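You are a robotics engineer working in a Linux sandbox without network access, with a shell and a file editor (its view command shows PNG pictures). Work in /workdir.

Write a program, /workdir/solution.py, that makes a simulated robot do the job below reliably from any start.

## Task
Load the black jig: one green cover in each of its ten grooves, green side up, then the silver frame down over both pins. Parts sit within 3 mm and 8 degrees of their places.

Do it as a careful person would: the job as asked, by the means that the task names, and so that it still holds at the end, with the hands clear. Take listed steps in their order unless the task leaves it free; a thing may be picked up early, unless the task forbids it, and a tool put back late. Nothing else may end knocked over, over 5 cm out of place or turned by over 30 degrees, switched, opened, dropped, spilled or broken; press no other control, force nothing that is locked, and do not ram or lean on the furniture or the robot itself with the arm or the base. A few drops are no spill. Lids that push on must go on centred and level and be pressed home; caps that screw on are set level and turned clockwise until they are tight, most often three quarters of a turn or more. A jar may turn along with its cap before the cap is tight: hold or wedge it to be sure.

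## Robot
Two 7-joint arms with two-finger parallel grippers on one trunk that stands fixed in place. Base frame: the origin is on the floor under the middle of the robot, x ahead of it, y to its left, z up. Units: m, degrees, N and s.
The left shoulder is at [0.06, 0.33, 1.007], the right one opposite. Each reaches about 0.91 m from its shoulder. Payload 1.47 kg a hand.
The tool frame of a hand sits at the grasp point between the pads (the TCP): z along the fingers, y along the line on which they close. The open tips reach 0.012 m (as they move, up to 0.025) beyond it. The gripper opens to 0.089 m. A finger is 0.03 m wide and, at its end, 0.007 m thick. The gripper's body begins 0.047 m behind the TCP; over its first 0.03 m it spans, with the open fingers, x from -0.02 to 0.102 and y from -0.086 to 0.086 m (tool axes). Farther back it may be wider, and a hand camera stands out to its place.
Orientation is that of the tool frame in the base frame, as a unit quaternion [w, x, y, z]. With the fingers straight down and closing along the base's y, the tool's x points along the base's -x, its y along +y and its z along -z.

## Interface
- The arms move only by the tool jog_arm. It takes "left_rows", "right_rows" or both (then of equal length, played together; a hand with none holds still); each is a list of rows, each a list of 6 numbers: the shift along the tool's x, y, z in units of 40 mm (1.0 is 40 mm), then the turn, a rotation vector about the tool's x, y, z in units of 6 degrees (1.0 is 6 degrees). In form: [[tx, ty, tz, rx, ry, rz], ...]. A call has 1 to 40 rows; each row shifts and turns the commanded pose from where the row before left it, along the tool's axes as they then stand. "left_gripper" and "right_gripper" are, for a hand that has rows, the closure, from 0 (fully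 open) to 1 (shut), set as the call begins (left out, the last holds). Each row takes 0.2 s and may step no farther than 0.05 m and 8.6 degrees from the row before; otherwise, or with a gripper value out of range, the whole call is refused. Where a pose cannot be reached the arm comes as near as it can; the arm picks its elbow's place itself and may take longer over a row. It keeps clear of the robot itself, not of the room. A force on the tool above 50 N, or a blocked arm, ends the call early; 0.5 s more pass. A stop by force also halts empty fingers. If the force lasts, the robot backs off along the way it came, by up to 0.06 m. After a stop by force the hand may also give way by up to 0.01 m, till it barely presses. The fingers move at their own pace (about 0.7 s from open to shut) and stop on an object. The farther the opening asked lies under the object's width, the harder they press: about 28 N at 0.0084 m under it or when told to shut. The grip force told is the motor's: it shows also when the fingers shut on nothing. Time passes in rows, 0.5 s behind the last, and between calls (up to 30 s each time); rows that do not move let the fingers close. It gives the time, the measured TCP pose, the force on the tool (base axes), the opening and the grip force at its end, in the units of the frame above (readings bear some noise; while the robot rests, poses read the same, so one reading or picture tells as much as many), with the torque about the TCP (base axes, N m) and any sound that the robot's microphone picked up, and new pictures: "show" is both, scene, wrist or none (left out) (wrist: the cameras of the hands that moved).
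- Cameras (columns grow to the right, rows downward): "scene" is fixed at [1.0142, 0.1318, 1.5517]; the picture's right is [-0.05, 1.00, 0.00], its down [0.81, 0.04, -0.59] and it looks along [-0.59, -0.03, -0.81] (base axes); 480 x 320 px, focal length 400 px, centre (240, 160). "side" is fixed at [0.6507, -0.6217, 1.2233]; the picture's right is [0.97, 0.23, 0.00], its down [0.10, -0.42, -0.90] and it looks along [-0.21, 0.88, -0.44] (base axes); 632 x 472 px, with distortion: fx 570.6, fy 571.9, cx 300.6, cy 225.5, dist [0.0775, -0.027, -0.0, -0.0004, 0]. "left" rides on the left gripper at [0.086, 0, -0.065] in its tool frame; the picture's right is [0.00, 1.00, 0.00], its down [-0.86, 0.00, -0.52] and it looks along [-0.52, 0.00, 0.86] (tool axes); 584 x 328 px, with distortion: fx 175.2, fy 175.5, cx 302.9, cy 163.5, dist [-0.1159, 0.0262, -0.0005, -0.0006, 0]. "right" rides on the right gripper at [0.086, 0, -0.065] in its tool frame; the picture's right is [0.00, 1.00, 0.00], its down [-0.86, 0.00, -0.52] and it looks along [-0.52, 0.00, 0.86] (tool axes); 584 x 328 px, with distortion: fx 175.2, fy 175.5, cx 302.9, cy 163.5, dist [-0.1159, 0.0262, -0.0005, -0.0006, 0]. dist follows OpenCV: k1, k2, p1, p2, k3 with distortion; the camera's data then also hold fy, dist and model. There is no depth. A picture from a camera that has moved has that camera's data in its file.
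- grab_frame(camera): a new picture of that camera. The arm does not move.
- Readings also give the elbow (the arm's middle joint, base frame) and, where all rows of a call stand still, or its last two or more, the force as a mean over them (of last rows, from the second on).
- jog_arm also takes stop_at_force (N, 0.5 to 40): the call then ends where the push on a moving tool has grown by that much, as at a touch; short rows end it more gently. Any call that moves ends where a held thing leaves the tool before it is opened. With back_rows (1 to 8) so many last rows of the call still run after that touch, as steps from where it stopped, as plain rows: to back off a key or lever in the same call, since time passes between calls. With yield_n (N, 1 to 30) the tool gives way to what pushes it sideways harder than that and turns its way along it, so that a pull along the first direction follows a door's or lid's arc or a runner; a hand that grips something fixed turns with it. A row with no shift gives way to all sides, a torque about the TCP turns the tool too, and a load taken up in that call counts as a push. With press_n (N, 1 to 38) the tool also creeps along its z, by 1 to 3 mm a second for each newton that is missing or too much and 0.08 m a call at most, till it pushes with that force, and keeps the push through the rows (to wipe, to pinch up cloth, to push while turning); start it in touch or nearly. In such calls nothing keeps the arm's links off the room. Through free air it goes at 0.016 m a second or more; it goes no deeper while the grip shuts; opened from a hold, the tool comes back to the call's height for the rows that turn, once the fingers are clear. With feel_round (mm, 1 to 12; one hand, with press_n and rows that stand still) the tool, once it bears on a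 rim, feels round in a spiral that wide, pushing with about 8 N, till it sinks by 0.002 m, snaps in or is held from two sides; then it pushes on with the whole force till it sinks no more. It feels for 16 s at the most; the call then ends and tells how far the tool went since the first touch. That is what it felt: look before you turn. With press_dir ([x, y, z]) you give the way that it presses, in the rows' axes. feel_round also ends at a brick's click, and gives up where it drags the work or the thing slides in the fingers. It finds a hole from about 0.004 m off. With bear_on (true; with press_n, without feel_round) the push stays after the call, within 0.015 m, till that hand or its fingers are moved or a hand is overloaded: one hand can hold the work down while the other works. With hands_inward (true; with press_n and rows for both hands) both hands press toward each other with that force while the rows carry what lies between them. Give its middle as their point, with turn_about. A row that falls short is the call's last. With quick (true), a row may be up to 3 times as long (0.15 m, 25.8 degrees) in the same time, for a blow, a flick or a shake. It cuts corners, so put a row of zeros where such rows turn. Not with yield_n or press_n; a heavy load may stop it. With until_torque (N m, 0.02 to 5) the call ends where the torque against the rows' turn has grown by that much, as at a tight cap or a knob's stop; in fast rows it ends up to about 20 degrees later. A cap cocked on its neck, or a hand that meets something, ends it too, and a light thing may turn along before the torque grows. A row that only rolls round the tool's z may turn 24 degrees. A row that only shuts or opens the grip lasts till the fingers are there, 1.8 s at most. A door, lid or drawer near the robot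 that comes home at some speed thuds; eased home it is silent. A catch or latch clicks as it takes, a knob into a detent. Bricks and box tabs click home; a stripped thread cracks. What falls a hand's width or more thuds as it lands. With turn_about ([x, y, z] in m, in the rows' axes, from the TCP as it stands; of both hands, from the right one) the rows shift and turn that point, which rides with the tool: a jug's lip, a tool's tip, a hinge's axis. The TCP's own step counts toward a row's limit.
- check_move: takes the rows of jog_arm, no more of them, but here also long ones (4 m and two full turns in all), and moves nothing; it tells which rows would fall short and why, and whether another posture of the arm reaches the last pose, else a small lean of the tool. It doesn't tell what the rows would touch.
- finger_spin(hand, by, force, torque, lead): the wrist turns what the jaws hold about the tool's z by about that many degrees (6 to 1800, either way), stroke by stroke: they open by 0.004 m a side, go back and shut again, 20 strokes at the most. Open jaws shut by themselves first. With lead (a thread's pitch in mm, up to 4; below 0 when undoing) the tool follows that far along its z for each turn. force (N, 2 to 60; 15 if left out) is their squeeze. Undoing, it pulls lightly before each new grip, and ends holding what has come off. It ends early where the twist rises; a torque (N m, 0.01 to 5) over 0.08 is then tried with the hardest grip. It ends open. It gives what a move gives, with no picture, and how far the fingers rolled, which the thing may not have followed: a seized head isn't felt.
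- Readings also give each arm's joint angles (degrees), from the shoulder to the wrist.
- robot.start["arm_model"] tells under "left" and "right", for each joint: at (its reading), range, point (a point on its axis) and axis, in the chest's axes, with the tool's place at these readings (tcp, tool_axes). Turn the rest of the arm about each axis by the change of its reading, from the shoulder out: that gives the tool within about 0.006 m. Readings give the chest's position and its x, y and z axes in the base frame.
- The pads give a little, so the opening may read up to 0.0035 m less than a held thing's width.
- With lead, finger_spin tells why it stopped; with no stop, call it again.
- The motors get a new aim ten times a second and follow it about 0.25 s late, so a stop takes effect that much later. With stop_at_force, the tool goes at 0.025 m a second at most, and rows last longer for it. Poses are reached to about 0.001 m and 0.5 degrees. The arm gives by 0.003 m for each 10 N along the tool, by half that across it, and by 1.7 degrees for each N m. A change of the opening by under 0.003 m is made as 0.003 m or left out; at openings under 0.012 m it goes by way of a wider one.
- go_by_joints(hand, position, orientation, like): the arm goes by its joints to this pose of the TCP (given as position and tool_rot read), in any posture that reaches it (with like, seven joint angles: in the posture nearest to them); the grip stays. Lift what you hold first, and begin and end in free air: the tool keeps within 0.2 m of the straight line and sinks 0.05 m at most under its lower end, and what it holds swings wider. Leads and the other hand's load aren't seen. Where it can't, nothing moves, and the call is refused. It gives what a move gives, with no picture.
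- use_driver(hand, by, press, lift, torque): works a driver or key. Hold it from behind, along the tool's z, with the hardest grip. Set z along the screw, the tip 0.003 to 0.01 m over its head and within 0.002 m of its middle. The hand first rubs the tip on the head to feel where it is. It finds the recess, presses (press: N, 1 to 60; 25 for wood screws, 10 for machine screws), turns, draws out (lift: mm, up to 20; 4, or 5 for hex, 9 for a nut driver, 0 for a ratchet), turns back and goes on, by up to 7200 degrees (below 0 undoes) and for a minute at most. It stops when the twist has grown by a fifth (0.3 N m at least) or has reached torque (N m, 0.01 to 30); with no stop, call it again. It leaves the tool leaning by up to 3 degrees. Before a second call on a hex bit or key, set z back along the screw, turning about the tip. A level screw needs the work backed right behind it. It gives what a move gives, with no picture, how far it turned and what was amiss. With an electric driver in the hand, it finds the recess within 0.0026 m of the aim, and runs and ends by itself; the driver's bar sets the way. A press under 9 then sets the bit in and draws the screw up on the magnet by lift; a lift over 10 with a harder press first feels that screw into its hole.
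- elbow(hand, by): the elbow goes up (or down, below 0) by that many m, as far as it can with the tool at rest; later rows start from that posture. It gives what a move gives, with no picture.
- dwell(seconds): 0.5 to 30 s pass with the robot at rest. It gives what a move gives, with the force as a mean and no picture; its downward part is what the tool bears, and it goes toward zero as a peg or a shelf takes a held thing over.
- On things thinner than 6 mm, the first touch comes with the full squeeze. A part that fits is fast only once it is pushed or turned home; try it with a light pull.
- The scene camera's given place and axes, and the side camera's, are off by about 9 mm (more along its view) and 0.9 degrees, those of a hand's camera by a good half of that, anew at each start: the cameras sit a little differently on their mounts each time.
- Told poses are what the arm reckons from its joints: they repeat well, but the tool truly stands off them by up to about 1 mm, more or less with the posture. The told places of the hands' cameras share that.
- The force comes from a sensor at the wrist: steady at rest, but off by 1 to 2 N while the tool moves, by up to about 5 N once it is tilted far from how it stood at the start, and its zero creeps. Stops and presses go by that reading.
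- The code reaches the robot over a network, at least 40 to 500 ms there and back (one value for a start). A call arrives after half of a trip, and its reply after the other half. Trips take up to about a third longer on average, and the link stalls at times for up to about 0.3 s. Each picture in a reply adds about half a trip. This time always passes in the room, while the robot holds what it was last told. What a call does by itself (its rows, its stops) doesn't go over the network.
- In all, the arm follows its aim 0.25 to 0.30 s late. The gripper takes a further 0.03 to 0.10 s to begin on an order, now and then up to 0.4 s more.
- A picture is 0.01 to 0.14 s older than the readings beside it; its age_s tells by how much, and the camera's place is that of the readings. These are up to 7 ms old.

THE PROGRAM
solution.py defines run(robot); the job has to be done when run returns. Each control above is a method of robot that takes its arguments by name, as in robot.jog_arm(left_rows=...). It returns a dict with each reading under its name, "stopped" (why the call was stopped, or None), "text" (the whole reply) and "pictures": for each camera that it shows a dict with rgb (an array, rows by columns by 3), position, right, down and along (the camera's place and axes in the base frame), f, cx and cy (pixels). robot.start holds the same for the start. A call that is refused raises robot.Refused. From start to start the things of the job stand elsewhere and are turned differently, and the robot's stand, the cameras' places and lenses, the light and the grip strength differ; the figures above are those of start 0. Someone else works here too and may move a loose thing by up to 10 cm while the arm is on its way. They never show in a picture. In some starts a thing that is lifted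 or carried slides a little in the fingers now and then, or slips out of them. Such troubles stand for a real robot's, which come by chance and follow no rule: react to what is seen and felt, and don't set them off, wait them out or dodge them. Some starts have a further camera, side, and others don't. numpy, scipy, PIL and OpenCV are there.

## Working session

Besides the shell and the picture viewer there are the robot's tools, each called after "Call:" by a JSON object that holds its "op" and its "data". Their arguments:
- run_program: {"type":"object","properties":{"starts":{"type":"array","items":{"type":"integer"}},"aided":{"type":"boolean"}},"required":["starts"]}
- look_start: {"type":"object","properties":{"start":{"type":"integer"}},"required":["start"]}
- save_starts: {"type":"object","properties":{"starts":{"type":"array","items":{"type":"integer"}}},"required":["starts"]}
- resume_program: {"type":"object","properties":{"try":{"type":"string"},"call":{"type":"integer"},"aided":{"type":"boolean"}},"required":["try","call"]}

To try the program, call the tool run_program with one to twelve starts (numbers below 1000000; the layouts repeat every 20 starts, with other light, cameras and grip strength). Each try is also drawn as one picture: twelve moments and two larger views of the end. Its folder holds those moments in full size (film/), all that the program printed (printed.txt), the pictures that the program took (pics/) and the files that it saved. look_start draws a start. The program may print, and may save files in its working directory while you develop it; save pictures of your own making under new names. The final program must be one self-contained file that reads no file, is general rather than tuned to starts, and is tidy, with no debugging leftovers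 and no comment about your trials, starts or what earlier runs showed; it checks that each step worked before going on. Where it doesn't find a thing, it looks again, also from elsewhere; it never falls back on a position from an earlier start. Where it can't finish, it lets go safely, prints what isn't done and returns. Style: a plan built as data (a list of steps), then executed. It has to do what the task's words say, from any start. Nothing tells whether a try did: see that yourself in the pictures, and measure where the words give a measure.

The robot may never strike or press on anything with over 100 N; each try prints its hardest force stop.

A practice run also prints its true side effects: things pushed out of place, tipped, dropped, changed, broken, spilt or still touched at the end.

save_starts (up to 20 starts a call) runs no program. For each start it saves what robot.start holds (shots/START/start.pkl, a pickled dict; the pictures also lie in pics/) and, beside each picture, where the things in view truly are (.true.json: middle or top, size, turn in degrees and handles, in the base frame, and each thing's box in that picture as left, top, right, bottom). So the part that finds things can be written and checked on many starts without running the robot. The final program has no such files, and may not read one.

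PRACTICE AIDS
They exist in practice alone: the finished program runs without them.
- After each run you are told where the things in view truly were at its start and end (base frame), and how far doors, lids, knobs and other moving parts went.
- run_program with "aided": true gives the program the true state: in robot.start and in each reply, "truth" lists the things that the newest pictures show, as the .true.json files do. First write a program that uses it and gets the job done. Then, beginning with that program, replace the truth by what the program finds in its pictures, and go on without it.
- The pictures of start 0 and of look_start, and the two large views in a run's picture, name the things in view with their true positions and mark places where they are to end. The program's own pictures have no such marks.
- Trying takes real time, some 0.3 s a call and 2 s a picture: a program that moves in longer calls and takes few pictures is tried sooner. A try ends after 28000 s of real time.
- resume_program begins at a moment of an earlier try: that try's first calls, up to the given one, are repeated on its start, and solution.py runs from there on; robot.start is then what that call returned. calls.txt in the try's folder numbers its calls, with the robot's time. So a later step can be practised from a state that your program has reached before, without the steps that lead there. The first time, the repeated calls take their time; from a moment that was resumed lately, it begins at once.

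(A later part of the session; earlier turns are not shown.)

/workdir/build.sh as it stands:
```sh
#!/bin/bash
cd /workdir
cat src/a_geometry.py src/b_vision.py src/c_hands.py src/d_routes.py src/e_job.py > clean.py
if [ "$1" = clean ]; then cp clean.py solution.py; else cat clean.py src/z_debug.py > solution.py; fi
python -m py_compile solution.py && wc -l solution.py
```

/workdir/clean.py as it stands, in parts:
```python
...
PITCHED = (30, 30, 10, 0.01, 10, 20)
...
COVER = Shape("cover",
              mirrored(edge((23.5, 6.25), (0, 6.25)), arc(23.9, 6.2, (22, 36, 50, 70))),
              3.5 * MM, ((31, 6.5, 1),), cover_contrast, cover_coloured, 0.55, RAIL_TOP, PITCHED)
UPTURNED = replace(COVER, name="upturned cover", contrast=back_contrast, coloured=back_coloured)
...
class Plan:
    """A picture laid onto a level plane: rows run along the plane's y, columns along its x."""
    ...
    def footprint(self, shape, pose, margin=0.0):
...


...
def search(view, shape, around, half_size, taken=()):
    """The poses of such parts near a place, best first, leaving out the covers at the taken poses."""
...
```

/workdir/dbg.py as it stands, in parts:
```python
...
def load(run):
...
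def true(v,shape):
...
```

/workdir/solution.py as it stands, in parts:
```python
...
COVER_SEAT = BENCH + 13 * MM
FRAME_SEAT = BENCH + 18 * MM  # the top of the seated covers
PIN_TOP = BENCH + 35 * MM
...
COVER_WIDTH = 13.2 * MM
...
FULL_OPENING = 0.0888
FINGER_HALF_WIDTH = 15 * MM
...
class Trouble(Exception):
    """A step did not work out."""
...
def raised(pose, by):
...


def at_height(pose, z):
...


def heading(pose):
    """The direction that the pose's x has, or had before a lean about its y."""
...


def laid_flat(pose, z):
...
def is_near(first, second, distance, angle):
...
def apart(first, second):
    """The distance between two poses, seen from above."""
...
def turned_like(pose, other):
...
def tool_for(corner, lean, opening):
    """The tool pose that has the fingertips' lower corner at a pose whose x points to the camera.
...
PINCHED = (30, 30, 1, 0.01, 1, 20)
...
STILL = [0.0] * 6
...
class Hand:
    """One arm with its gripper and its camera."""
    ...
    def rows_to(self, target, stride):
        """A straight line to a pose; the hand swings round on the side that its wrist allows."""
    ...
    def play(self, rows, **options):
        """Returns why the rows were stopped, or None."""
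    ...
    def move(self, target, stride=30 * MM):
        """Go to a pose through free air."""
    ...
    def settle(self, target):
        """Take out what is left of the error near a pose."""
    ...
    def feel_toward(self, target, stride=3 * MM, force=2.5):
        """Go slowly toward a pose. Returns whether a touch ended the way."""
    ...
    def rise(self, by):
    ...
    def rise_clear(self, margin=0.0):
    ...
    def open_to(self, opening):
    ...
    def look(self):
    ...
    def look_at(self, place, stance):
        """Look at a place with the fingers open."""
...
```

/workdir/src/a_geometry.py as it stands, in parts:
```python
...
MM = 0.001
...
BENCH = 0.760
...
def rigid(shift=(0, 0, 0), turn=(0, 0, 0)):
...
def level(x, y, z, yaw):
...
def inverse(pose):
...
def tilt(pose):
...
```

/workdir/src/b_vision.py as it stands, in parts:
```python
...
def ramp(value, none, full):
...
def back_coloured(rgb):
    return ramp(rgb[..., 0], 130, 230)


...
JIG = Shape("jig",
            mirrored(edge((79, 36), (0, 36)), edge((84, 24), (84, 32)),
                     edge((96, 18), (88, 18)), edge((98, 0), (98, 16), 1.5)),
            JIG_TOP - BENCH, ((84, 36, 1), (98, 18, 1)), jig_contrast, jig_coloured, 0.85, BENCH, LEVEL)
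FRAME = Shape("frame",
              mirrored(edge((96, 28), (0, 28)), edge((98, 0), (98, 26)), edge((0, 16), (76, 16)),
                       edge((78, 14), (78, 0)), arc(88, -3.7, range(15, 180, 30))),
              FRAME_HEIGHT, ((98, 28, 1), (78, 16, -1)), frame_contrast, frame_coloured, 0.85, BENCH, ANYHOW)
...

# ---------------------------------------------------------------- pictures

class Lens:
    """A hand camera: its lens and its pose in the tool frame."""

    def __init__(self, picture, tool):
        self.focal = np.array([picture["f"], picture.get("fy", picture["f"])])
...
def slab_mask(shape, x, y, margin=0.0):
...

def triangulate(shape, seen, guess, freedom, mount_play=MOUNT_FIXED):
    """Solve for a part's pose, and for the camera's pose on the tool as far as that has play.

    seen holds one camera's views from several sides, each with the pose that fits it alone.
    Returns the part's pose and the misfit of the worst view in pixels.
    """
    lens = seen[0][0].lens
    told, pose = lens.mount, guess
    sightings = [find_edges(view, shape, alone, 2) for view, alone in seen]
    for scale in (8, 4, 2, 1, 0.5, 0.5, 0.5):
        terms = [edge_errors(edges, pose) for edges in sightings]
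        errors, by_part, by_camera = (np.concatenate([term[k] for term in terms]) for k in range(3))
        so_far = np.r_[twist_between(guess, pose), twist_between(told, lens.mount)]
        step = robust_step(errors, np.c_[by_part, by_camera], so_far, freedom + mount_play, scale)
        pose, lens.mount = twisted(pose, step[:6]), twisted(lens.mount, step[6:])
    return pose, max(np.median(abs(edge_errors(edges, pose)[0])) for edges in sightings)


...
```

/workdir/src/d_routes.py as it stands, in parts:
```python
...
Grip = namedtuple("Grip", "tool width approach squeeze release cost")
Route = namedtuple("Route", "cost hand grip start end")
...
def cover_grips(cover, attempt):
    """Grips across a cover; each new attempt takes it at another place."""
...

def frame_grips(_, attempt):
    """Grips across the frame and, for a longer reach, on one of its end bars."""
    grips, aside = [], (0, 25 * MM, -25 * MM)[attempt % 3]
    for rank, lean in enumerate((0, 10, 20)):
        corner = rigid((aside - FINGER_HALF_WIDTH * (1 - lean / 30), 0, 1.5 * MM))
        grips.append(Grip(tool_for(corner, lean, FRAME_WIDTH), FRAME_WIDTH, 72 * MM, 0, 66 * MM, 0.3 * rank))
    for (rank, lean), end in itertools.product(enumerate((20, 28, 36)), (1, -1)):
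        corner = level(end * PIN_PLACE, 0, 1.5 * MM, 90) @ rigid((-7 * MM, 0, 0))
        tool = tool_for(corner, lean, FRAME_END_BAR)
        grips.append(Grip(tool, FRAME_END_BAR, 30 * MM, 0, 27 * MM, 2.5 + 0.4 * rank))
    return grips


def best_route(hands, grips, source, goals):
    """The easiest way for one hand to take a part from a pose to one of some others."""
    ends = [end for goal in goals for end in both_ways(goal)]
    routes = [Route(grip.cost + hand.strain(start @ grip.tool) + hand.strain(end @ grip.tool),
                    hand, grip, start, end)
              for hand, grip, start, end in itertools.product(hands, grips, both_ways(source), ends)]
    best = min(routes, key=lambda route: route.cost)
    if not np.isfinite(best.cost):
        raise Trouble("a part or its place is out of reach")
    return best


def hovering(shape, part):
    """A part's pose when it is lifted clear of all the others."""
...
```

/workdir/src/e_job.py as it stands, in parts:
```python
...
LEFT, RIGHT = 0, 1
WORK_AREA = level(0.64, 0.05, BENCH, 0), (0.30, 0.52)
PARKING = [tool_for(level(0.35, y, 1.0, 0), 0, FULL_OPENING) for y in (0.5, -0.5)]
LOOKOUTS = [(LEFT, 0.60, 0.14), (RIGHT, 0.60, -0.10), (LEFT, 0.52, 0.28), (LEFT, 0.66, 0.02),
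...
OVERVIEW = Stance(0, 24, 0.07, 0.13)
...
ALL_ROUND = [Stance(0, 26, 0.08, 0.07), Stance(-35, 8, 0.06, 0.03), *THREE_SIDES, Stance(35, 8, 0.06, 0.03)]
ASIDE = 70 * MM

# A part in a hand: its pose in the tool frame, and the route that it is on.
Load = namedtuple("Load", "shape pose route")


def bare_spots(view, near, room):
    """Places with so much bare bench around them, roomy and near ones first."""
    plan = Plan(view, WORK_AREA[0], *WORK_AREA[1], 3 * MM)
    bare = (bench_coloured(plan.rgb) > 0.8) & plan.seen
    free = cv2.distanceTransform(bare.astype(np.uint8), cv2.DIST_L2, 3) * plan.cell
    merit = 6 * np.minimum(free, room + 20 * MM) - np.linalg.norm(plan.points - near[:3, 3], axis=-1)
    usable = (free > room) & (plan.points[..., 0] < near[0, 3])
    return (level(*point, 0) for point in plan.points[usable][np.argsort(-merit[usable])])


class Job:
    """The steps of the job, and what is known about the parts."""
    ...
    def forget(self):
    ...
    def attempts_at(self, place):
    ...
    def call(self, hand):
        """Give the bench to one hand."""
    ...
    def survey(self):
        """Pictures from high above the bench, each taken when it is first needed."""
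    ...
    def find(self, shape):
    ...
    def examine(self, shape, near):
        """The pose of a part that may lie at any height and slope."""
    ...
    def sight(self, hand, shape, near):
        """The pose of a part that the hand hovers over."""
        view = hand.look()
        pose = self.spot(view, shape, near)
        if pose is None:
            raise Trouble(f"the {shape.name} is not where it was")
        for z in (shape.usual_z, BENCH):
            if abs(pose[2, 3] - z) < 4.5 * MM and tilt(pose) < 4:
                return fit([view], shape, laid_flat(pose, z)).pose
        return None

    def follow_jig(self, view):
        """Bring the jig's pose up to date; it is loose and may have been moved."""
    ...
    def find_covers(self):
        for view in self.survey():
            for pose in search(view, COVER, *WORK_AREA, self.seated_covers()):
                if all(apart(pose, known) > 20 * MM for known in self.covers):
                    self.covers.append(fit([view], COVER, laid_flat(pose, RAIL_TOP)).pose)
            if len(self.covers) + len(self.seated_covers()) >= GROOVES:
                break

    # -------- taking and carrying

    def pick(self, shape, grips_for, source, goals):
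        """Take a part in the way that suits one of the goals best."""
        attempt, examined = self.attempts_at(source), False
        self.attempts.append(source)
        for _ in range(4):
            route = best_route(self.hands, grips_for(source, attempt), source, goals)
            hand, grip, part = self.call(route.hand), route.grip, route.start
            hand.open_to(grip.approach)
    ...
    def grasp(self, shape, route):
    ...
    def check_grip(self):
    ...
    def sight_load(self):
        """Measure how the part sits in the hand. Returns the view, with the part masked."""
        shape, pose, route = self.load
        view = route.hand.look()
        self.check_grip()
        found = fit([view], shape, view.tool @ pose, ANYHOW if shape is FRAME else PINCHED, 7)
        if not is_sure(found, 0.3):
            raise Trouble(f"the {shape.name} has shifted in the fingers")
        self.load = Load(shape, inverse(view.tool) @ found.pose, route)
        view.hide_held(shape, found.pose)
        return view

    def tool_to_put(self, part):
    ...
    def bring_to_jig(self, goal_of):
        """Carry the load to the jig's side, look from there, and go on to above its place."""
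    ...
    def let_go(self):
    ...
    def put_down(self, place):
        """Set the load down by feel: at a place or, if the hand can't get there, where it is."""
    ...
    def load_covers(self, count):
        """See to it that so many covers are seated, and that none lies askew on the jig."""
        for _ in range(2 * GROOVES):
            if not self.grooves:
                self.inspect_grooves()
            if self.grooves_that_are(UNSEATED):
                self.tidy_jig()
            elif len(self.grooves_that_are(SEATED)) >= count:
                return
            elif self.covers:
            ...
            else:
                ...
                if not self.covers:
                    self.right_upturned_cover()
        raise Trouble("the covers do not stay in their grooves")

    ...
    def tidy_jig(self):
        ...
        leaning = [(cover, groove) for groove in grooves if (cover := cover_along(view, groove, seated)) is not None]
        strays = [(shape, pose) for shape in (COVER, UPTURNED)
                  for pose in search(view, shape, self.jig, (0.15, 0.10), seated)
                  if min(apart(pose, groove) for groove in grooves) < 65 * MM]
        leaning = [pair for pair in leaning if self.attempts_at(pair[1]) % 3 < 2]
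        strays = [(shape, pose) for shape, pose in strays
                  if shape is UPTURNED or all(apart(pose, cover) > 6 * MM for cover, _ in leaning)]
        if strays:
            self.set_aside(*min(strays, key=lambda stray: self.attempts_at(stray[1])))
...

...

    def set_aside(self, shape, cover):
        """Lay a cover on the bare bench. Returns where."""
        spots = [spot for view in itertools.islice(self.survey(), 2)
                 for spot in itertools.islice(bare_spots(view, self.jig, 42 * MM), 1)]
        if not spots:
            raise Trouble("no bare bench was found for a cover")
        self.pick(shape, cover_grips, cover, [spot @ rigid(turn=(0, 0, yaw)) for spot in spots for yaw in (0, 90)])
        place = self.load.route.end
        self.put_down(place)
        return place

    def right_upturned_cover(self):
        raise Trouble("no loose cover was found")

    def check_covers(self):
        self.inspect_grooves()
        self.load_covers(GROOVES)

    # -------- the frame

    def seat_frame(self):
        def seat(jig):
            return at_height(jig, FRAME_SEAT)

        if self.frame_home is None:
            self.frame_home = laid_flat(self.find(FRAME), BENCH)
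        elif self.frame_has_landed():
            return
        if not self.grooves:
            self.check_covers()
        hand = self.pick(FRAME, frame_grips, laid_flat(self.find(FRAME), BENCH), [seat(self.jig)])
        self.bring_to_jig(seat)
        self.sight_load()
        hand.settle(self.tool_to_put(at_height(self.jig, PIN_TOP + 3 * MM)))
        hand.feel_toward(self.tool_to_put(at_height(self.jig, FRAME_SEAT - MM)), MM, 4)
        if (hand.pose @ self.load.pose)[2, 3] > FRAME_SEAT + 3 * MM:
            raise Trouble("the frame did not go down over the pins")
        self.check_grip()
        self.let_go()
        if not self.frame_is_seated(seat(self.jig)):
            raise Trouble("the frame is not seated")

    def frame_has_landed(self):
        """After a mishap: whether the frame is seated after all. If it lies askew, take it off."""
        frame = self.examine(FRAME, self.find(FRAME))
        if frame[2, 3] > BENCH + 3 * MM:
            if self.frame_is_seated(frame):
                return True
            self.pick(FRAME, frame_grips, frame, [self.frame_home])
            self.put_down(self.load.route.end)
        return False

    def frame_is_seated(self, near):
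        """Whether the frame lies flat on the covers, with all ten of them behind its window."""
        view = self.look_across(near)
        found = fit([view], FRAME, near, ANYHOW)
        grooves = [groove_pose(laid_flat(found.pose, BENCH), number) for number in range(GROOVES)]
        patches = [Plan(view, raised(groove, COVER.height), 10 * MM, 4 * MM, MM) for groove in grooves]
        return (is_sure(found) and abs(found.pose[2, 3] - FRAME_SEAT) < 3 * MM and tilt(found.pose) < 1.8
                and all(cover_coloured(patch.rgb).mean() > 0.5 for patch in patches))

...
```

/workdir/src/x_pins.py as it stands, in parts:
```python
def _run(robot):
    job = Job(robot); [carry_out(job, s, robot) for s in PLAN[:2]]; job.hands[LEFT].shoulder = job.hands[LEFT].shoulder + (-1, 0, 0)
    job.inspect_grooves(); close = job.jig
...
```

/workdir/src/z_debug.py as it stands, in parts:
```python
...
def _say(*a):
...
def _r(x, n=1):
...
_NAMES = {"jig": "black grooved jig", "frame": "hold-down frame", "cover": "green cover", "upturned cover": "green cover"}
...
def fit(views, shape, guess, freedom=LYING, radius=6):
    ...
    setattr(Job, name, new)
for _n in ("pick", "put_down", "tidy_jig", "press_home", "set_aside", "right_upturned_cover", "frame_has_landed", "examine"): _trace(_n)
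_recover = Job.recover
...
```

Call:
{"op": "run_program", "data": {"starts": [27], "aided": true}}

```text
start 27: the program ran to its end; ended at 64 s after 28 calls; force stops 0; side effects: none; picture: runs/014_start27/film.png
truly, at the start (base frame, m): black grooved jig middle [0.65, 0.03, 0.777], turned -90.0 degrees; green cover middle [0.524, 0.075, 0.774], turned 5.0 degrees; green cover middle [0.525, 0.035, 0.774], turned 7.0 degrees; green cover middle [0.528, -0.005, 0.774], turned 7.0 degrees; green cover middle [0.532, -0.046, 0.774], turned 4.0 degrees; green cover middle [0.534, -0.086, 0.774], turned 2.0 degrees; green cover middle [0.539, -0.126, 0.774], turned 4.0 degrees; green cover middle [0.541, -0.166, 0.774], turned 7.0 degrees; green cover middle [0.544, -0.205, 0.774], turned 4.0 degrees; green cover middle [0.547, -0.245, 0.774], turned 2.0 degrees; green cover middle [0.551, -0.286, 0.774], turned 2.0 degrees; hold-down frame middle [0.696, -0.224, 0.764], turned -80.0 degrees; ribbed cover rest middle [0.537, -0.106, 0.766], turned -86.0 degrees
truly, at the end (base frame, m): black grooved jig middle [0.65, 0.03, 0.777], turned -90.0 degrees; green cover middle [0.524, 0.075, 0.774], turned 5.0 degrees; green cover middle [0.525, 0.035, 0.774], turned 7.0 degrees; green cover middle [0.528, -0.005, 0.774], turned 7.0 degrees; green cover middle [0.532, -0.046, 0.774], turned 4.0 degrees; green cover middle [0.534, -0.086, 0.774], turned 2.0 degrees; green cover middle [0.539, -0.126, 0.774], turned 4.0 degrees; green cover middle [0.541, -0.166, 0.774], turned 7.0 degrees; green cover middle [0.544, -0.205, 0.774], turned 4.0 degrees; green cover middle [0.547, -0.245, 0.774], turned 2.0 degrees; green cover middle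 [0.551, -0.286, 0.774], turned 2.0 degrees; hold-down frame middle [0.696, -0.224, 0.764], turned -80.0 degrees
truly, parts that move: roller wheel turns from 0 (shut) to 360 (open) degrees: 0.4 at the start, 0.4 to 0.4 on the way, 0.4 at the end; press ram slides from 0 (shut) to 28 (open) mm: 0 at the start, 0 to 0 on the way, 0 at the end; press lever turns from 0 (shut) to 80 (open) degrees: -0 at the start, -0 to -0 on the way, -0 at the end
 = job.jig
    ~~~~~~~~~~~~~~~~~~~^^
  File "solution.py", line 906, in inspect_grooves
    self.jig = laid_flat(self.find(JIG), BENCH)
                         ~~~~~~~~~^^^^^
  File "solution.py", line 844, in find
    for view in self.survey():
                ~~~~~~~~~~~^^
  File "solution.py", line 840, in survey
    self.overviews.append(self.call(self.hands[side]).look_at(level(x, y, BENCH, 0), OVERVIEW))
                          ~~~~~~~~~~~~~~~~~~~~~~~~~~~~~~~~~~~^^^^^^^^^^^^^^^^^^^^^^^^^^^^^^^^^
  File "solution.py", line 672, in look_at
    self.move(self.within_reach(tool_for(tips, stance.lean, FULL_OPENING)), 40 * MM)
    ~~~~~~~~~^^^^^^^^^^^^^^^^^^^^^^^^^^^^^^^^^^^^^^^^^^^^^^^^^^^^^^^^^^^^^^^^^^^^^^^
  File "solution.py", line 638, in move
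    raise Trouble(f"the {self.name} hand did not get where it was sent")
<run_path>.Trouble: the left hand did not get where it was sent
```

```bash
cd /workdir && sed -i 's/job.hands\[LEFT\].shoulder = job.hands\[LEFT\].shoulder + (-1, 0, 0)/&; job.lookouts = [l for l in job.lookouts if l[0] == RIGHT]/' src/x_pins.py && cat clean.py src/z_debug.py src/x_pins.py > solution.py
```

```text
(no output)
```

Call:
{"op": "run_program", "data": {"starts": [27], "aided": true}}

```text
start 27: the program ran to its end; ended at 293 s after 200 calls; force stops 0; side effects: jg frame is still touched; picture: runs/015_start27/film.png
truly, at the start (base frame, m): black grooved jig middle [0.65, 0.03, 0.777], turned -90.0 degrees; green cover middle [0.524, 0.075, 0.774], turned 5.0 degrees; green cover middle [0.525, 0.035, 0.774], turned 7.0 degrees; green cover middle [0.528, -0.005, 0.774], turned 7.0 degrees; green cover middle [0.532, -0.046, 0.774], turned 4.0 degrees; green cover middle [0.534, -0.086, 0.774], turned 2.0 degrees; green cover middle [0.539, -0.126, 0.774], turned 4.0 degrees; green cover middle [0.541, -0.166, 0.774], turned 7.0 degrees; green cover middle [0.544, -0.205, 0.774], turned 4.0 degrees; green cover middle [0.547, -0.245, 0.774], turned 2.0 degrees; green cover middle [0.551, -0.286, 0.774], turned 2.0 degrees; hold-down frame middle [0.696, -0.224, 0.764], turned -80.0 degrees; ribbed cover rest middle [0.537, -0.106, 0.766], turned -86.0 degrees
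truly, at the end (base frame, m): black grooved jig middle [0.65, 0.03, 0.777], turned -90.0 degrees; green cover middle [0.524, 0.075, 0.774], turned 5.0 degrees; green cover middle [0.525, 0.035, 0.774], turned 7.0 degrees; green cover middle [0.528, -0.005, 0.774], turned 7.0 degrees; green cover middle [0.532, -0.046, 0.774], turned 4.0 degrees; green cover middle [0.534, -0.086, 0.774], turned 2.0 degrees; green cover middle [0.539, -0.126, 0.774], turned 4.0 degrees; green cover middle [0.541, -0.166, 0.774], turned 7.0 degrees; green cover middle [0.544, -0.205, 0.774], turned 4.0 degrees; green cover middle [0.547, -0.245, 0.774], turned 2.0 degrees; green cover middle [0.551, -0.286, 0.774], turned 2.0 degrees; hold-down frame middle [0.65, 0.03, 0.807], turned 89.0 degrees; roller wheel middle [0.76, 0.0, 0.775], turned to 0.4 degrees (shut 0.0, open 360.0); hand roller middle [0.76, 0.063, 0.772], turned -90.0 degrees; ribbed cover rest middle [0.537, -0.106, 0.766], turned -86.0 degrees; clear key middle [0.86, 0.078, 0.786], slid to -0.0 (shut 0.0, open 0.002)
truly, parts that move: roller wheel turns from 0 (shut) to 360 (open) degrees: 0.4 at the start, 0.4 to 0.4 on the way, 0.4 at the end; press ram slides from 0 (shut) to 28 (open) mm: 0 at the start, 0 to 0 on the way, 0 at the end; press lever turns from 0 (shut) to 80 (open) degrees: -0 at the start, -0 to -0 on the way, -0 at the end; plus-one key slides from 0 (shut) to 2 (open) mm: -0 at the start, -0 to -0 on the way, -0 at the end; clear key slides from 0 (shut) to 2 (open) mm: -0 at the start, -0 to -0 on the way, -0 at the end
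4 (0, 0, 0) aside-close [0.4, -1.1, -0.4] False -17.7 tilt 0 [0.651, 0.03, 0.782] [0.651, 0.03] -90.0
4 (0, -1, 0) aside-close [0.5, -1.9, -0.4] True -0.1 tilt 0 [0.653, 0.031, 0.799] [0.651, 0.03] -90.0
4 (0, 1, 0) aside-close [0.5, -1.8, -0.5] False -17.2 tilt 0 [0.651, 0.03, 0.782] [0.651, 0.03] -90.0
4 (0, -2, 0) aside-close [0.6, -2.3, -0.6] True -0.2 tilt 0 [0.655, 0.03, 0.799] [0.651, 0.03] -90.0
4 (0, 2, 0) aside-close [0.5, -1.9, -0.6] False -17.7 tilt 0 [0.65, 0.031, 0.781] [0.651, 0.03] -90.0
7 (0, -2, 0) aside-close [0.4, -1.9, -0.8] True 0.1 tilt 0 [0.653, 0.03, 0.799] [0.651, 0.03] -90.0
7 (0, 2, 0) aside-close [0.6, -1.9, -0.9] False -18.0 tilt 0 [0.65, 0.031, 0.781] [0.65, 0.03] -91.0
7 (0, -3, 0) aside-close [0.4, -1.8, -0.8] True -0.1 tilt 0 [0.655, 0.03, 0.799] [0.65, 0.03] -91.0
7 (0, 3, 0) aside-close [0.5, -1.2, -0.9] True -1.2 tilt 1 [0.648, 0.03, 0.798] [0.65, 0.03] -90.0
7 (1.5, 0, 0) aside-close [0.9, -0.9, -0.5] True -0.6 tilt 0 [0.651, 0.032, 0.799] [0.65, 0.03] -90.0
7 (-1.5, 0, 0) aside-close [0.7, -1.5, -0.6] False -17.0 tilt 0 [0.652, 0.029, 0.782] [0.651, 0.03] -90.0
7 (0, 0, 1) aside-close [0.2, -1.8, -0.8] True -10.1 tilt 5 [0.652, 0.03, 0.79] [0.651, 0.03] -90.0
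7 (0, 0, -1) aside-close [0.2, -0.6, 0.3] True -2.3 tilt 2 [0.651, 0.03, 0.797] [0.65, 0.03] -90.0
4 (0, 0, 1) aside-close [0.7, -0.9, 0.3] True -0.8 tilt 0 [0.651, 0.03, 0.799] [0.65, 0.03] -90.0
4 (0, 0, -1) aside-close [0.4, -0.7, 0.4] True -1.1 tilt 1 [0.65, 0.03, 0.798] [0.65, 0.03] -90.0
```

```bash
cd /workdir && cat > t6.py <<'E'
exec(open('dbg.py').read())
import sys
np.set_printoptions(suppress=True,precision=2,linewidth=200)
def feats(v,p):
    plan=Plan(v,p@rigid((0,0,COVER.height)),45*MM,18*MM,MM)
    top=plan.seen&plan.footprint(COVER,p,-2.5*MM); ring=plan.seen&~plan.footprint(COVER,p,3*MM)&plan.footprint(COVER,p,7*MM)
    f=fit([v],UPTURNED,p,PITCHED)
    return f"rgb {np.median(plan.rgb[top],axis=0).astype(int)} ring {np.median(plan.rgb[ring],axis=0).astype(int)} ringshare {UPTURNED.coloured(plan.rgb)[ring].mean():.2f} sup {f.support:.2f} z {1e3*(p[2,3]-BENCH):.0f} tilt {tilt(p):.0f}"
n_false=0
for r in sys.argv[1:]:
    vs=load(r)
    sel=vs[-2:] if r.startswith('011') else [v for v in vs if v.tool[2,3]>0.93][:3]
    for v in sel:
        T=[t for t in v.d['truth'] if t['name']=='green cover' and t['tilt']>90]
        P=search(v,UPTURNED,*WORK_AREA)
        print(r,'n true',len(T))
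        for p in P:
            ok=any(np.linalg.norm(p[:2,3]-t['centre'][:2])<0.02 for t in T)
            print('   ','TRUE ' if ok else 'false',p[:2,3],feats(v,p))
E
python t6.py 011_start23 011_start26 012_start24 012_start27 012_start31 010_start20 010_start25 010_start29 | cut -c1-130
```

```text
011_start23 n true 2
    TRUE  [0.69 0.18] rgb [255 229 204] ring [73 83 69] ringshare 0.08 sup 0.50 z 11 tilt 2
011_start23 n true 2
    TRUE  [ 0.72 -0.03] rgb [255 255 255] ring [ 37 117  89] ringshare 0.07 sup 0.75 z 18 tilt 1
    TRUE  [0.7  0.18] rgb [255 255 231] ring [76 91 70] ringshare 0.09 sup 0.82 z 12 tilt 2
    false [0.79 0.18] rgb [223 227 204] ring [ 97 157 128] ringshare 0.06 sup 0.33 z 11 tilt 2
    false [0.86 0.45] rgb [240 140  88] ring [120  85  62] ringshare 0.13 sup 0.58 z 12 tilt 4
    false [0.79 0.3 ] rgb [219 218 197] ring [ 97 142 118] ringshare 0.06 sup 0.33 z 13 tilt 3
    false [0.86 0.3 ] rgb [242 162 105] ring [127 120  99] ringshare 0.32 sup 0.50 z 18 tilt 2
    false [0.74 0.03] rgb [216 196 181] ring [ 20 115  88] ringshare 0.13 sup 0.33 z 11 tilt 4
    false [0.79 0.26] rgb [224 221 201] ring [102 145 121] ringshare 0.11 sup 0.58 z 9 tilt 0
    false [0.86 0.51] rgb [234 181 179] ring [ 45 127  99] ringshare 0.08 sup 0.42 z 10 tilt 3
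    false [0.91 0.45] rgb [244 152 107] ring [136 149 106] ringshare 0.17 sup 0.42 z 7 tilt 0
011_start26 n true 5
    TRUE  [0.68 0.2 ] rgb [222 204 190] ring [60 86 61] ringshare 0.03 sup 0.78 z 18 tilt 2
    false [ 0.68 -0.04] rgb [255 255 241] ring [ 37 106  86] ringshare 0.04 sup 0.50 z 22 tilt 2
    TRUE  [0.68 0.23] rgb [218 201 187] ring [37 85 69] ringshare 0.03 sup 0.77 z 18 tilt 1
    false [0.79 0.36] rgb [244 248 232] ring [ 92 151 128] ringshare 0.06 sup 0.42 z -4 tilt 6
    false [0.79 0.31] rgb [240 243 228] ring [ 88 144 122] ringshare 0.05 sup 0.50 z -1 tilt 9
    TRUE  [ 0.62 -0.02] rgb [255 247 232] ring [97 95 87] ringshare 0.03 sup 0.48 z 14 tilt 3
    TRUE  [0.7  0.14] rgb [205 199 176] ring [ 77 133  72] ringshare 0.02 sup 0.42 z 16 tilt 1
011_start26 n true 5
    TRUE  [ 0.68 -0.06] rgb [255 252 236] ring [ 32 101  81] ringshare 0.05 sup 0.83 z 16 tilt 1
    TRUE  [0.67 0.2 ] rgb [255 255 240] ring [ 83 103  70] ringshare 0.09 sup 0.67 z 16 tilt 1
    TRUE  [0.67 0.23] rgb [255 251 236] ring [39 99 81] ringshare 0.11 sup 0.78 z 15 tilt 1
    TRUE  [ 0.62 -0.01] rgb [255 254 238] ring [104 106  93] ringshare 0.05 sup 0.82 z 16 tilt 0
    false [0.79 0.48] rgb [249 252 237] ring [133 172 153] ringshare 0.16 sup 0.67 z 20 tilt 13
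    false [0.78 0.05] rgb [228 213 207] ring [ 36 117  94] ringshare 0.25 sup 0.47 z 7 tilt 7
    false [0.86 0.25] rgb [213 148 102] ring [111 108  93] ringshare 0.19 sup 0.33 z 17 tilt 2
    false [0.75 0.03] rgb [211 198 191] ring [ 26 105  84] ringshare 0.12 sup 0.42 z 12 tilt 5
    false [0.86 0.4 ] rgb [211 134 112] ring [100 106  88] ringshare 0.11 sup 0.47 z 11 tilt 4
    false [0.79 0.13] rgb [200 209 195] ring [ 90 148 126] ringshare 0.04 sup 0.67 z 19 tilt 2
    TRUE  [0.69 0.14] rgb [231 218 197] ring [ 41 111  71] ringshare 0.00 sup 0.72 z 6 tilt 11
012_start24 n true 0
    false [ 0.68 -0.08] rgb [223 223 223] ring [ 51 120 109] ringshare 0.14 sup 0.17 z 13 tilt 3
    false [0.64 0.21] rgb [220 223 223] ring [116 173 163] ringshare 0.07 sup 0.65 z 20 tilt 13
    false [ 0.71 -0.06] rgb [222 223 223] ring [ 48 126 112] ringshare 0.26 sup 0.40 z 10 tilt 6
    false [0.65 0.23] rgb [217 223 223] ring [111 172 160] ringshare 0.11 sup 0.67 z 18 tilt 10
012_start24 n true 0
    false [0.65 0.31] rgb [211 235 237] ring [114 165 158] ringshare 0.07 sup 0.50 z 18 tilt 8
    false [0.64 0.36] rgb [215 237 239] ring [125 173 167] ringshare 0.14 sup 0.33 z 20 tilt 9
    false [0.77 0.31] rgb [193 145 122] ring [94 78 66] ringshare 0.05 sup 0.67 z 8 tilt 1
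    false [0.77 0.11] rgb [198 153 115] ring [102 114 101] ringshare 0.22 sup 0.33 z 17 tilt 0
    false [0.48 0.11] rgb [193 218 223] ring [111 151 148] ringshare 0.05 sup 0.67 z 19 tilt 2
    false [0.77 0.47] rgb [189 139 112] ring [115 105  86] ringshare 0.06 sup 0.58 z 8 tilt 1
012_start24 n true 0
    false [0.64 0.3 ] rgb [212 237 238] ring [110 162 155] ringshare 0.06 sup 0.82 z 25 tilt 12
    false [0.64 0.41] rgb [214 238 240] ring [118 170 164] ringshare 0.08 sup 0.58 z 18 tilt 10
    false [0.76 0.15] rgb [205 161 120] ring [111 110 101] ringshare 0.14 sup 0.33 z 20 tilt 1
    false [0.48 0.1 ] rgb [196 219 224] ring [112 151 149] ringshare 0.05 sup 0.42 z 24 tilt 3
    false [0.76 0.36] rgb [197 176 166] ring [ 80 134 120] ringshare 0.06 sup 0.45 z 12 tilt 0
012_start27 n true 0
    false [ 0.71 -0.15] rgb [249 255 255] ring [ 32 135 114] ringshare 0.15 sup 0.42 z 17 tilt 3
    false [ 0.66 -0.16] rgb [255 255 255] ring [ 70 128 114] ringshare 0.24 sup 0.33 z 14 tilt 4
    false [ 0.48 -0.11] rgb [252 255 255] ring [117 155 144] ringshare 0.12 sup 0.72 z 12 tilt 1
    false [ 0.68 -0.14] rgb [255 255 255] ring [130 170 162] ringshare 0.39 sup 0.50 z 11 tilt 2
    false [0.77 0.12] rgb [199 149  98] ring [102 128 100] ringshare 0.24 sup 0.42 z 15 tilt 6
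    false [ 0.48 -0.2 ] rgb [254 255 255] ring [132 166 157] ringshare 0.14 sup 0.78 z 15 tilt 1
    false [0.78 0.07] rgb [198 148  96] ring [109 117  93] ringshare 0.25 sup 0.42 z 14 tilt 3
012_start27 n true 0
    false [0.76 0.25] rgb [199 155 125] ring [100  98  86] ringshare 0.07 sup 0.67 z 9 tilt 2
    false [0.77 0.48] rgb [215 174 169] ring [ 36 130 113] ringshare 0.05 sup 0.55 z 14 tilt 3
    false [0.76 0.31] rgb [204 177 180] ring [ 61 127 111] ringshare 0.06 sup 0.55 z 11 tilt 1
012_start27 n true 0
    false [0.49 0.1 ] rgb [255 255 255] ring [149 189 184] ringshare 0.25 sup 0.42 z 25 tilt 4
    false [0.76 0.56] rgb [246 156  85] ring [135  59  29] ringshare 0.16 sup 0.50 z 12 tilt 0
    false [0.76 0.25] rgb [199 154 125] ring [99 96 88] ringshare 0.08 sup 0.42 z 10 tilt 0
    false [0.76 0.47] rgb [211 172 170] ring [ 45 129 113] ringshare 0.05 sup 0.33 z 12 tilt 0
    false [0.76 0.31] rgb [202 176 181] ring [ 64 129 113] ringshare 0.06 sup 0.47 z 10 tilt 3
012_start31 n true 0
    false [ 0.68 -0.01] rgb [224 225 225] ring [ 63 115 100] ringshare 0.14 sup 0.42 z 10 tilt 2
    false [0.7  0.01] rgb [224 225 225] ring [ 47 129 111] ringshare 0.26 sup 0.47 z 10 tilt 7
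    false [ 0.7  -0.17] rgb [192 204 205] ring [ 37 123 102] ringshare 0.20 sup 0.45 z 10 tilt 6
012_start31 n true 0
    false [0.69 0.01] rgb [193 195 192] ring [ 31 120  97] ringshare 0.14 sup 0.55 z 10 tilt 6
012_start31 n true 0
    false [0.7  0.01] rgb [193 195 191] ring [ 32 120  96] ringshare 0.14 sup 0.42 z 12 tilt 4
010_start20 n true 0
    false [ 0.69 -0.09] rgb [254 255 255] ring [ 46 123 108] ringshare 0.16 sup 0.50 z 12 tilt 0
    false [0.67 0.05] rgb [253 255 255] ring [ 51 123 107] ringshare 0.19 sup 0.42 z 8 tilt 3
    false [0.7  0.07] rgb [247 254 254] ring [ 44 131 111] ringshare 0.28 sup 0.45 z 9 tilt 8
    false [ 0.65 -0.12] rgb [197 224 221] ring [102 146 138] ringshare 0.17 sup 0.42 z 19 tilt 1
010_start20 n true 0
    false [0.65 0.19] rgb [198 227 226] ring [103 152 144] ringshare 0.07 sup 0.50 z 23 tilt 3
    false [0.65 0.15] rgb [199 232 231] ring [108 161 151] ringshare 0.09 sup 0.50 z 25 tilt 1
    false [0.65 0.43] rgb [189 224 221] ring [100 159 148] ringshare 0.04 sup 0.75 z 16 tilt 9
    false [0.65 0.38] rgb [189 225 222] ring [105 161 151] ringshare 0.07 sup 0.42 z 20 tilt 13
010_start20 n true 0
    false [0.68 0.05] rgb [255 255 255] ring [ 37 115  99] ringshare 0.15 sup 0.42 z 10 tilt 2
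    false [0.72 0.04] rgb [236 245 254] ring [ 23 130 109] ringshare 0.14 sup 0.50 z 10 tilt 1
    false [0.7  0.07] rgb [255 255 255] ring [ 46 132 113] ringshare 0.28 sup 0.42 z 11 tilt 4
    false [0.65 0.09] rgb [196 231 228] ring [ 99 157 147] ringshare 0.04 sup 0.42 z 22 tilt 4
    false [0.65 0.19] rgb [194 224 222] ring [ 92 143 133] ringshare 0.04 sup 0.72 z 24 tilt 4
010_start25 n true 0
    false [ 0.72 -0.09] rgb [223 223 223] ring [ 48 132 105] ringshare 0.15 sup 0.25 z 13 tilt 0
    false [ 0.7  -0.06] rgb [223 223 223] ring [ 67 137 110] ringshare 0.28 sup 0.38 z 11 tilt 4
    false [ 0.64 -0.13] rgb [218 223 211] ring [120 161 138] ringshare 0.09 sup 0.50 z 25 tilt 2
    false [0.76 0.11] rgb [207 151  98] ring [111 112  96] ringshare 0.17 sup 0.47 z 18 tilt 7
010_start25 n true 0
    false [ 0.66 -0.2 ] rgb [209 209 209] ring [ 46 124  98] ringshare 0.13 sup 0.42 z 11 tilt 2
    false [ 0.64 -0.13] rgb [208 209 204] ring [126 151 131] ringshare 0.17 sup 0.33 z 23 tilt 1
    false [ 0.64 -0.22] rgb [209 206 196] ring [ 40 126  99] ringshare 0.23 sup 0.42 z 10 tilt 2
    false [ 0.64 -0.02] rgb [208 209 205] ring [124 156 135] ringshare 0.26 sup 0.65 z 16 tilt 1
010_start25 n true 0
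    false [0.58 0.2 ] rgb [213 222 206] ring [117 157 136] ringshare 0.07 sup 0.17 z 23 tilt 3
    false [0.57 0.27] rgb [219 227 212] ring [128 166 144] ringshare 0.15 sup 0.50 z 26 tilt 1
    false [0.57 0.43] rgb [190 207 187] ring [103 148 126] ringshare 0.04 sup 0.67 z 23 tilt 12
    false [0.58 0.53] rgb [192 208 189] ring [111 152 131] ringshare 0.05 sup 0.33 z 18 tilt 9
    false [0.58 0.46] rgb [192 208 189] ring [111 153 131] ringshare 0.08 sup 0.50 z 21 tilt 11
010_start29 n true 0
    false [ 0.6 -0.1] rgb [252 250 246] ring [ 60 112  96] ringshare 0.16 sup 0.42 z 13 tilt 1
    false [0.68 0.  ] rgb [254 254 251] ring [ 58 123 105] ringshare 0.15 sup 0.33 z 12 tilt 8
    false [0.71 0.29] rgb [215 155 104] ring [111 117 106] ringshare 0.18 sup 0.50 z 15 tilt 12
    false [ 0.61 -0.13] rgb [250 248 245] ring [ 51 111  95] ringshare 0.28 sup 0.50 z 7 tilt 5
    false [0.79 0.05] rgb [254 254 254] ring [125 148 142] ringshare 0.32 sup 0.45 z 7 tilt 17
    false [0.67 0.03] rgb [254 254 250] ring [ 91 151 134] ringshare 0.40 sup 0.45 z 7 tilt 7
010_start29 n true 0
    false [0.64 0.1 ] rgb [217 238 232] ring [106 157 144] ringshare 0.01 sup 0.67 z 20 tilt 2
    false [0.67 0.04] rgb [239 244 245] ring [ 49 123 106] ringshare 0.24 sup 0.42 z 11 tilt 7
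    false [0.64 0.34] rgb [207 232 227] ring [109 162 149] ringshare 0.06 sup 0.67 z 21 tilt 11
    false [0.7 0.3] rgb [198 151 108] ring [103 110 104] ringshare 0.11 sup 0.65 z 18 tilt 2
    false [0.64 0.4 ] rgb [211 237 231] ring [117 171 158] ringshare 0.11 sup 0.33 z 23 tilt 18
010_start29 n true 0
    false [0.64 0.1 ] rgb [219 239 234] ring [107 156 143] ringshare 0.01 sup 0.50 z 23 tilt 3
    false [0.64 0.02] rgb [232 237 239] ring [ 37 119 101] ringshare 0.13 sup 0.33 z 8 tilt 1
    false [0.67 0.04] rgb [238 243 243] ring [ 51 124 107] ringshare 0.26 sup 0.42 z 10 tilt 5
    false [0.64 0.34] rgb [209 234 229] ring [112 165 153] ringshare 0.06 sup 0.50 z 15 tilt 3
    false [0.71 0.29] rgb [202 154 107] ring [102 107 100] ringshare 0.09 sup 0.42 z 25 tilt 10
    false [0.64 0.44] rgb [211 237 232] ring [118 171 159] ringshare 0.08 sup 0.58 z 17 tilt 4
    false [0.64 0.41] rgb [212 237 232] ring [121 173 160] ringshare 0.12 sup 0.25 z 21 tilt 16
```

```bash
cd /workdir && python - <<'E'
p='src/b_vision.py'; s=open(p).read()
s=s.replace('''    return ramp(rgb[..., 0], 130, 230)
''','''    return ramp(np.minimum(rgb[..., 0], rgb[..., 2] + 25), 135, 215)
''')
s=s.replace('''def triangulate(''','''def ends_there(view, pose):
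    """Whether a pale streak ends where a cover would; glare and the frame's bars go on."""
    plan = Plan(view, pose @ rigid((0, 0, COVER.height)), 43 * MM, 3 * MM, MM)
    along = np.median(plan.rgb[..., 0], axis=0)
    return max(along[:5].mean(), along[-5:].mean()) < 0.8 * np.median(along)


def search_upturned(view, around, half_size):
    frames = search(view, FRAME, *WORK_AREA)
    return [pose for pose in search(view, UPTURNED, around, half_size) if ends_there(view, pose)
            and not any(slab_mask(FRAME, *(inverse(frame) @ pose)[:2, 3], 4 * MM) for frame in frames)]


def triangulate(''')
open(p,'w').write(s)
p='src/e_job.py'; s=open(p).read()
s=s.replace('''WORK_AREA = level(0.64, 0.05, BENCH, 0), (0.30, 0.52)
''','')
open(p,'w').write(s)
p='src/b_vision.py'; s=open(p).read()
s=s.replace('''# ---------------------------------------------------------------- pictures
''','''# ---------------------------------------------------------------- pictures

# The part of the bench that the hands can reach: its middle and its half size.
WORK_AREA = level(0.64, 0.05, BENCH, 0), (0.30, 0.52)

''')
open(p,'w').write(s)
E
./build.sh; cat > t6.py <<'E'
exec(open('dbg.py').read())
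import sys
np.set_printoptions(suppress=True,precision=2,linewidth=200)
for r in sys.argv[1:]:
    vs=load(r)
    sel=vs[-2:] if r.startswith('011') else [v for v in vs if v.tool[2,3]>0.93][:3]
    out=[]
    for v in sel:
        T=[t for t in v.d['truth'] if t['name']=='green cover' and t['tilt']>90]
        J=true(vs[-1],JIG)[0]
        P=[p for p in search_upturned(v,*WORK_AREA) if p[0,3]<J[0,3]+0.075]
        out.append(f"[{len(T)}]"+' '.join('T' if any(np.linalg.norm(p[:2,3]-t['centre'][:2])<0.025 for t in T) else f'f{p[:2,3]}' for p in P))
    print(r,*out)
E
python t6.py 011_start23 011_start26 012_start24 012_start27 012_start31 010_start20 010_start25 010_start29 010_start30 009_start1 009_start8 009_start14| cut -c1-200
```

```text
1310 solution.py
011_start23 [2]T [2]T T f[0.62 0.16] f[ 0.68 -0.02]
011_start26 [5]T f[ 0.68 -0.04] T T T [5]T T T T
012_start24 [0]f[0.64 0.21] f[ 0.48 -0.1 ] [0] [0]
012_start27 [0]f[ 0.48 -0.11] f[ 0.48 -0.2 ] [0] [0]
012_start31 [0] [0] [0]
010_start20 [0] [0] [0]
010_start25 [0]f[0.64 0.22] [0]f[0.64 0.22] [0]
010_start29 [0] [0]f[0.64 0.1 ] [0]f[0.64 0.1 ]
010_start30 [0] [0] [0]
009_start1 [0] [0] [0]
009_start8 [0] [0] [0]f[0.63 0.12]
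009_start14 [0] [0] [0]
```

```bash
cd /workdir && python - <<'E'
p='src/e_job.py'; s=open(p).read()
def rep(a,b,cnt=1):
    global s
    assert s.count(a)==cnt,(a,s.count(a)); s=s.replace(a,b)
rep('ANYHOW if shape is FRAME else PINCHED','PINCHED')
rep('''ASIDE = 70 * MM
''','''ASIDE = 70 * MM
# Where the frame is tried on the pins: along and across the jig in mm, and a turn in degrees.
FRAME_TRIALS = [(0, 0, 0), (0, 1.3, 0), (0, -1.3, 0), (1.3, 0, 0), (-1.3, 0, 0), (0, 0, 0.7), (0, 0, -0.7)]
# Where a cover is turned over, and the tool's leans when it takes the cover and when it lets go.
TURNING_PLACE = level(0.60, 0.42, BENCH, -40)
TURNING_LEANS = -20, 80
''')
rep('''def bare_spots(view, near, room):
    """Places with so much bare bench around them, roomy and near ones first."""''','''def bare_spots(view, near, room):
    """Places with so much bare bench around them, on the robot's side of a pose, the best first."""''')
rep('''        for z in (shape.usual_z, BENCH):
            if abs(pose[2, 3] - z) < 4.5 * MM and tilt(pose) < 4:''','''        for z in (shape.usual_z, BENCH):
            if abs(pose[2, 3] - z) < 4.5 * MM and tilt(pose) < 4 and shape is not UPTURNED:''')
rep('''        """The pose of a part that the hand hovers over."""''','''        """The pose of a part that the hand hovers over, or None unless it plainly lies flat."""''')
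rep('''    # -------- taking and carrying
''','''    def find_upturned(self):
        """A cover that shows its pale back. Glare shifts with the view, so two views must agree."""
        seen = []
        for view in self.survey():
            poses = [pose for pose in search_upturned(view, *WORK_AREA) if pose[0, 3] < self.jig[0, 3] + 75 * MM]
            for pose, earlier in itertools.product(poses, seen):
                if apart(pose, earlier) < 20 * MM and self.attempts_at(pose) < 4:
                    return pose
            seen += poses
        raise Trouble("no loose cover was found")

    # -------- taking and carrying
''')
rep('''                    self.right_upturned_cover()''','''                    self.turn_over(self.find_upturned())''')
rep('''        strays = [(shape, pose) for shape in (COVER, UPTURNED)
                  for pose in search(view, shape, self.jig, (0.15, 0.10), seated)
                  if min(apart(pose, groove) for groove in grooves) < 65 * MM]
        leaning = [pair for pair in leaning if self.attempts_at(pair[1]) % 3 < 2]
        strays = [(shape, pose) for shape, pose in strays
                  if shape is UPTURNED or all(apart(pose, cover) > 6 * MM for cover, _ in leaning)]
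''','''        leaning = [(cover, groove) for cover, groove in leaning if self.attempts_at(groove) % 3 < 2]
        strays = [(UPTURNED, pose) for pose in search_upturned(view, self.jig, (0.15, 0.10))]
        strays += [(COVER, pose) for pose in search(view, COVER, self.jig, (0.15, 0.10), seated)
                   if not any(is_near(laid_flat(pose, COVER_SEAT), turned_like(cover, pose), 8 * MM, 7)
                              for cover, _ in leaning)]
        strays = [(shape, pose) for shape, pose in strays
                  if any(apart(pose, groove) < 65 * MM for groove in grooves)]
''')
a=s.index('    def set_aside('); b=s.index('    def check_covers(')
s=s[:a]+'''    def set_aside(self, shape, cover):
        """Lay a cover on the bare bench."""
        spots = [spot @ rigid(turn=(0, 0, yaw)) for view in itertools.islice(self.survey(), 2)
                 for spot in itertools.islice(bare_spots(view, self.jig, 42 * MM), 1) for yaw in (0, 45, 90, 135)]
        self.pick(shape, cover_grips, cover, spots)
        self.put_down(self.load.route.end)

    def turn_over(self, cover):
        """Take an upturned cover by one end, stand it on the other, past upright, and let it tip over."""
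        hand = self.call(self.hands[LEFT])
        spots = bare_spots(hand.look_at(TURNING_PLACE, OVERVIEW), TURNING_PLACE, 60 * MM)
        places = [spot @ rigid(turn=(0, 0, heading(TURNING_PLACE))) for spot in itertools.islice(spots, 1)]
        try:
            best_route(self.hands, cover_grips(cover, 0), cover, places)
        except Trouble:
            return self.set_aside(UPTURNED, cover)
        self.pick(UPTURNED, cover_grips, cover, places)
        self.put_down(self.load.route.end)
        cover = laid_flat(self.examine(UPTURNED, places[0]), BENCH)
        grip = turning_grip(TURNING_LEANS[0])
        self.call(hand).open_to(grip.approach)
        hand.move(hovering(COVER, cover) @ grip.tool)
        self.grasp(UPTURNED, Route(0, hand, grip, cover, cover))
        half_length = rigid((COVER.half_length, 0, 0))
        upright = cover @ half_length @ rigid(turn=(0, TURNING_LEANS[0] - TURNING_LEANS[1], 0)) @ half_length
        hand.rise(50 * MM)
        hand.move(raised(upright, 45 * MM) @ grip.tool)
        hand.feel_toward(raised(upright, 8 * MM) @ grip.tool)
        self.let_go()
        hand.rise(80 * MM)
        self.forget()

'''+s[b:]
a=s.index('    def seat_frame('); b=s.index('    def frame_has_landed(')
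s=s[:a]+'''    def seat_frame(self):
        def seat(jig):
            return at_height(jig, FRAME_SEAT)

        if self.frame_home is None:
            self.frame_home = laid_flat(self.find(FRAME), BENCH)
        elif self.frame_has_landed():
            return
        if not self.grooves:
            self.check_covers()
        frame = laid_flat(self.find(FRAME), BENCH)
        # The held frame will hide the pins, so measure the jig first, from the very pose that places it.
        _, hand, grip, _, end = best_route(self.hands, frame_grips(frame, 0), frame, [seat(self.jig)])
        self.call(hand).open_to(FULL_OPENING)
        hand.move(hovering(FRAME, end) @ grip.tool)
        self.follow_jig(hand.look())
        measured = self.jig
        self.pick(FRAME, frame_grips, frame, [seat(self.jig)])
        self.bring_to_jig(seat)
        if is_near(measured, self.jig, 3 * MM, 1.5):
            self.jig = measured
        self.lower_over_pins()
        self.let_go()
        if not self.frame_is_seated(seat(self.jig)):
            raise Trouble("the frame is not seated")

    def lower_over_pins(self):
        hand = self.load.route.hand
        for along, across, turn in FRAME_TRIALS:
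            place = self.jig @ level(along * MM, across * MM, 0, turn)
            self.sight_load()
            hand.settle(self.tool_to_put(at_height(place, PIN_TOP + 4 * MM)))
            hand.feel_toward(self.tool_to_put(at_height(place, FRAME_SEAT - MM)), MM, 4)
            self.check_grip()
            if (hand.pose @ self.load.pose)[2, 3] < FRAME_SEAT + 3 * MM:
                return
            hand.rise_clear()
        raise Trouble("the frame did not go down over the pins")

'''+s[b:]
open(p,'w').write(s)
p='src/d_routes.py'; s=open(p).read()
rep('''def frame_grips(''','''def turning_grip(lean):
    """A grip on a cover's end, with the camera lowered."""
    tool = tool_for(rigid((24 * MM, 0, 0.2 * MM)), lean, COVER_WIDTH) @ rigid((-2 * FINGER_HALF_WIDTH, 0, 0))
    return Grip(tool, COVER_WIDTH, 24 * MM, 8.9 * MM, 36 * MM, 0)


def frame_grips(''')
rep('''    best = min(routes, key=lambda route: route.cost)
    if not np.isfinite(best.cost):
        raise Trouble("a part or its place is out of reach")
    return best
''','''    routes = [route for route in routes if np.isfinite(route.cost)]
    if not routes:
        raise Trouble("no hand can take a part to its place")
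    return min(routes, key=lambda route: route.cost)
''')
open(p,'w').write(s)
p='src/z_debug.py'; s=open(p).read()
rep('"right_upturned_cover"','"turn_over"')
open(p,'w').write(s)
E
cat > src/x_inject.py <<'E'

# practice harness: let go of chosen loads on the way, to exercise the recovery
import random
_move = Hand.move
_INJ = dict(job=None, carries=0, left=int(INJECT), seen=None, rng=random.Random())
_jinit = Job.__init__
def _jinit2(self, robot):
    _jinit(self, robot); _INJ["job"] = self
Job.__init__ = _jinit2
def _move2(self, target, stride=30 * MM):
    job, rng = _INJ["job"], _INJ["rng"]
    load = job.load if job else None
    if load and sys._getframe(1).f_code.co_name == "bring_to_jig" and _INJ["left"] > 0 and rng.random() < (FRAME_P if load.shape is FRAME else COVER_P):
        if load.shape is FRAME or _INJ["left"] > 1 or not FRAME_P:
            _INJ["left"] -= 1
            rows = self.rows_to(target, 12 * MM); k = rng.randrange(len(rows))
            self.play(rows[:k] + []) if k else None
            _say("INJECT", load.shape.name, _r(self.pose[:3, 3], 3))
            self.play(rows[k:] + [STILL], **{f"{self.name}_gripper": 1 - (load.route.grip.width + 0.008) / FULL_OPENING})
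            self.open_to(load.route.grip.squeeze)
            self.look()
            for t in self.reply["truth"] or []:
                if t["name"] == _NAMES[load.shape.name] and (t["tilt"] > 3 or round(t["centre"][2], 3) not in (0.774, 0.776)): _say("   LIES", t["centre"], t["yaw"], t["tilt"])
            raise Trouble("injected drop")
    return _move(self, target, stride)
Hand.move = _move2
E
cat > inj.sh <<'E'
#!/bin/bash
./build.sh >/dev/null; (echo "INJECT, COVER_P, FRAME_P = $1, $2, $3"; cat src/x_inject.py) >> solution.py; python -m py_compile solution.py
E
chmod +x inj.sh; ./inj.sh 4 0.25 0.5
```

```text
(no output)
```

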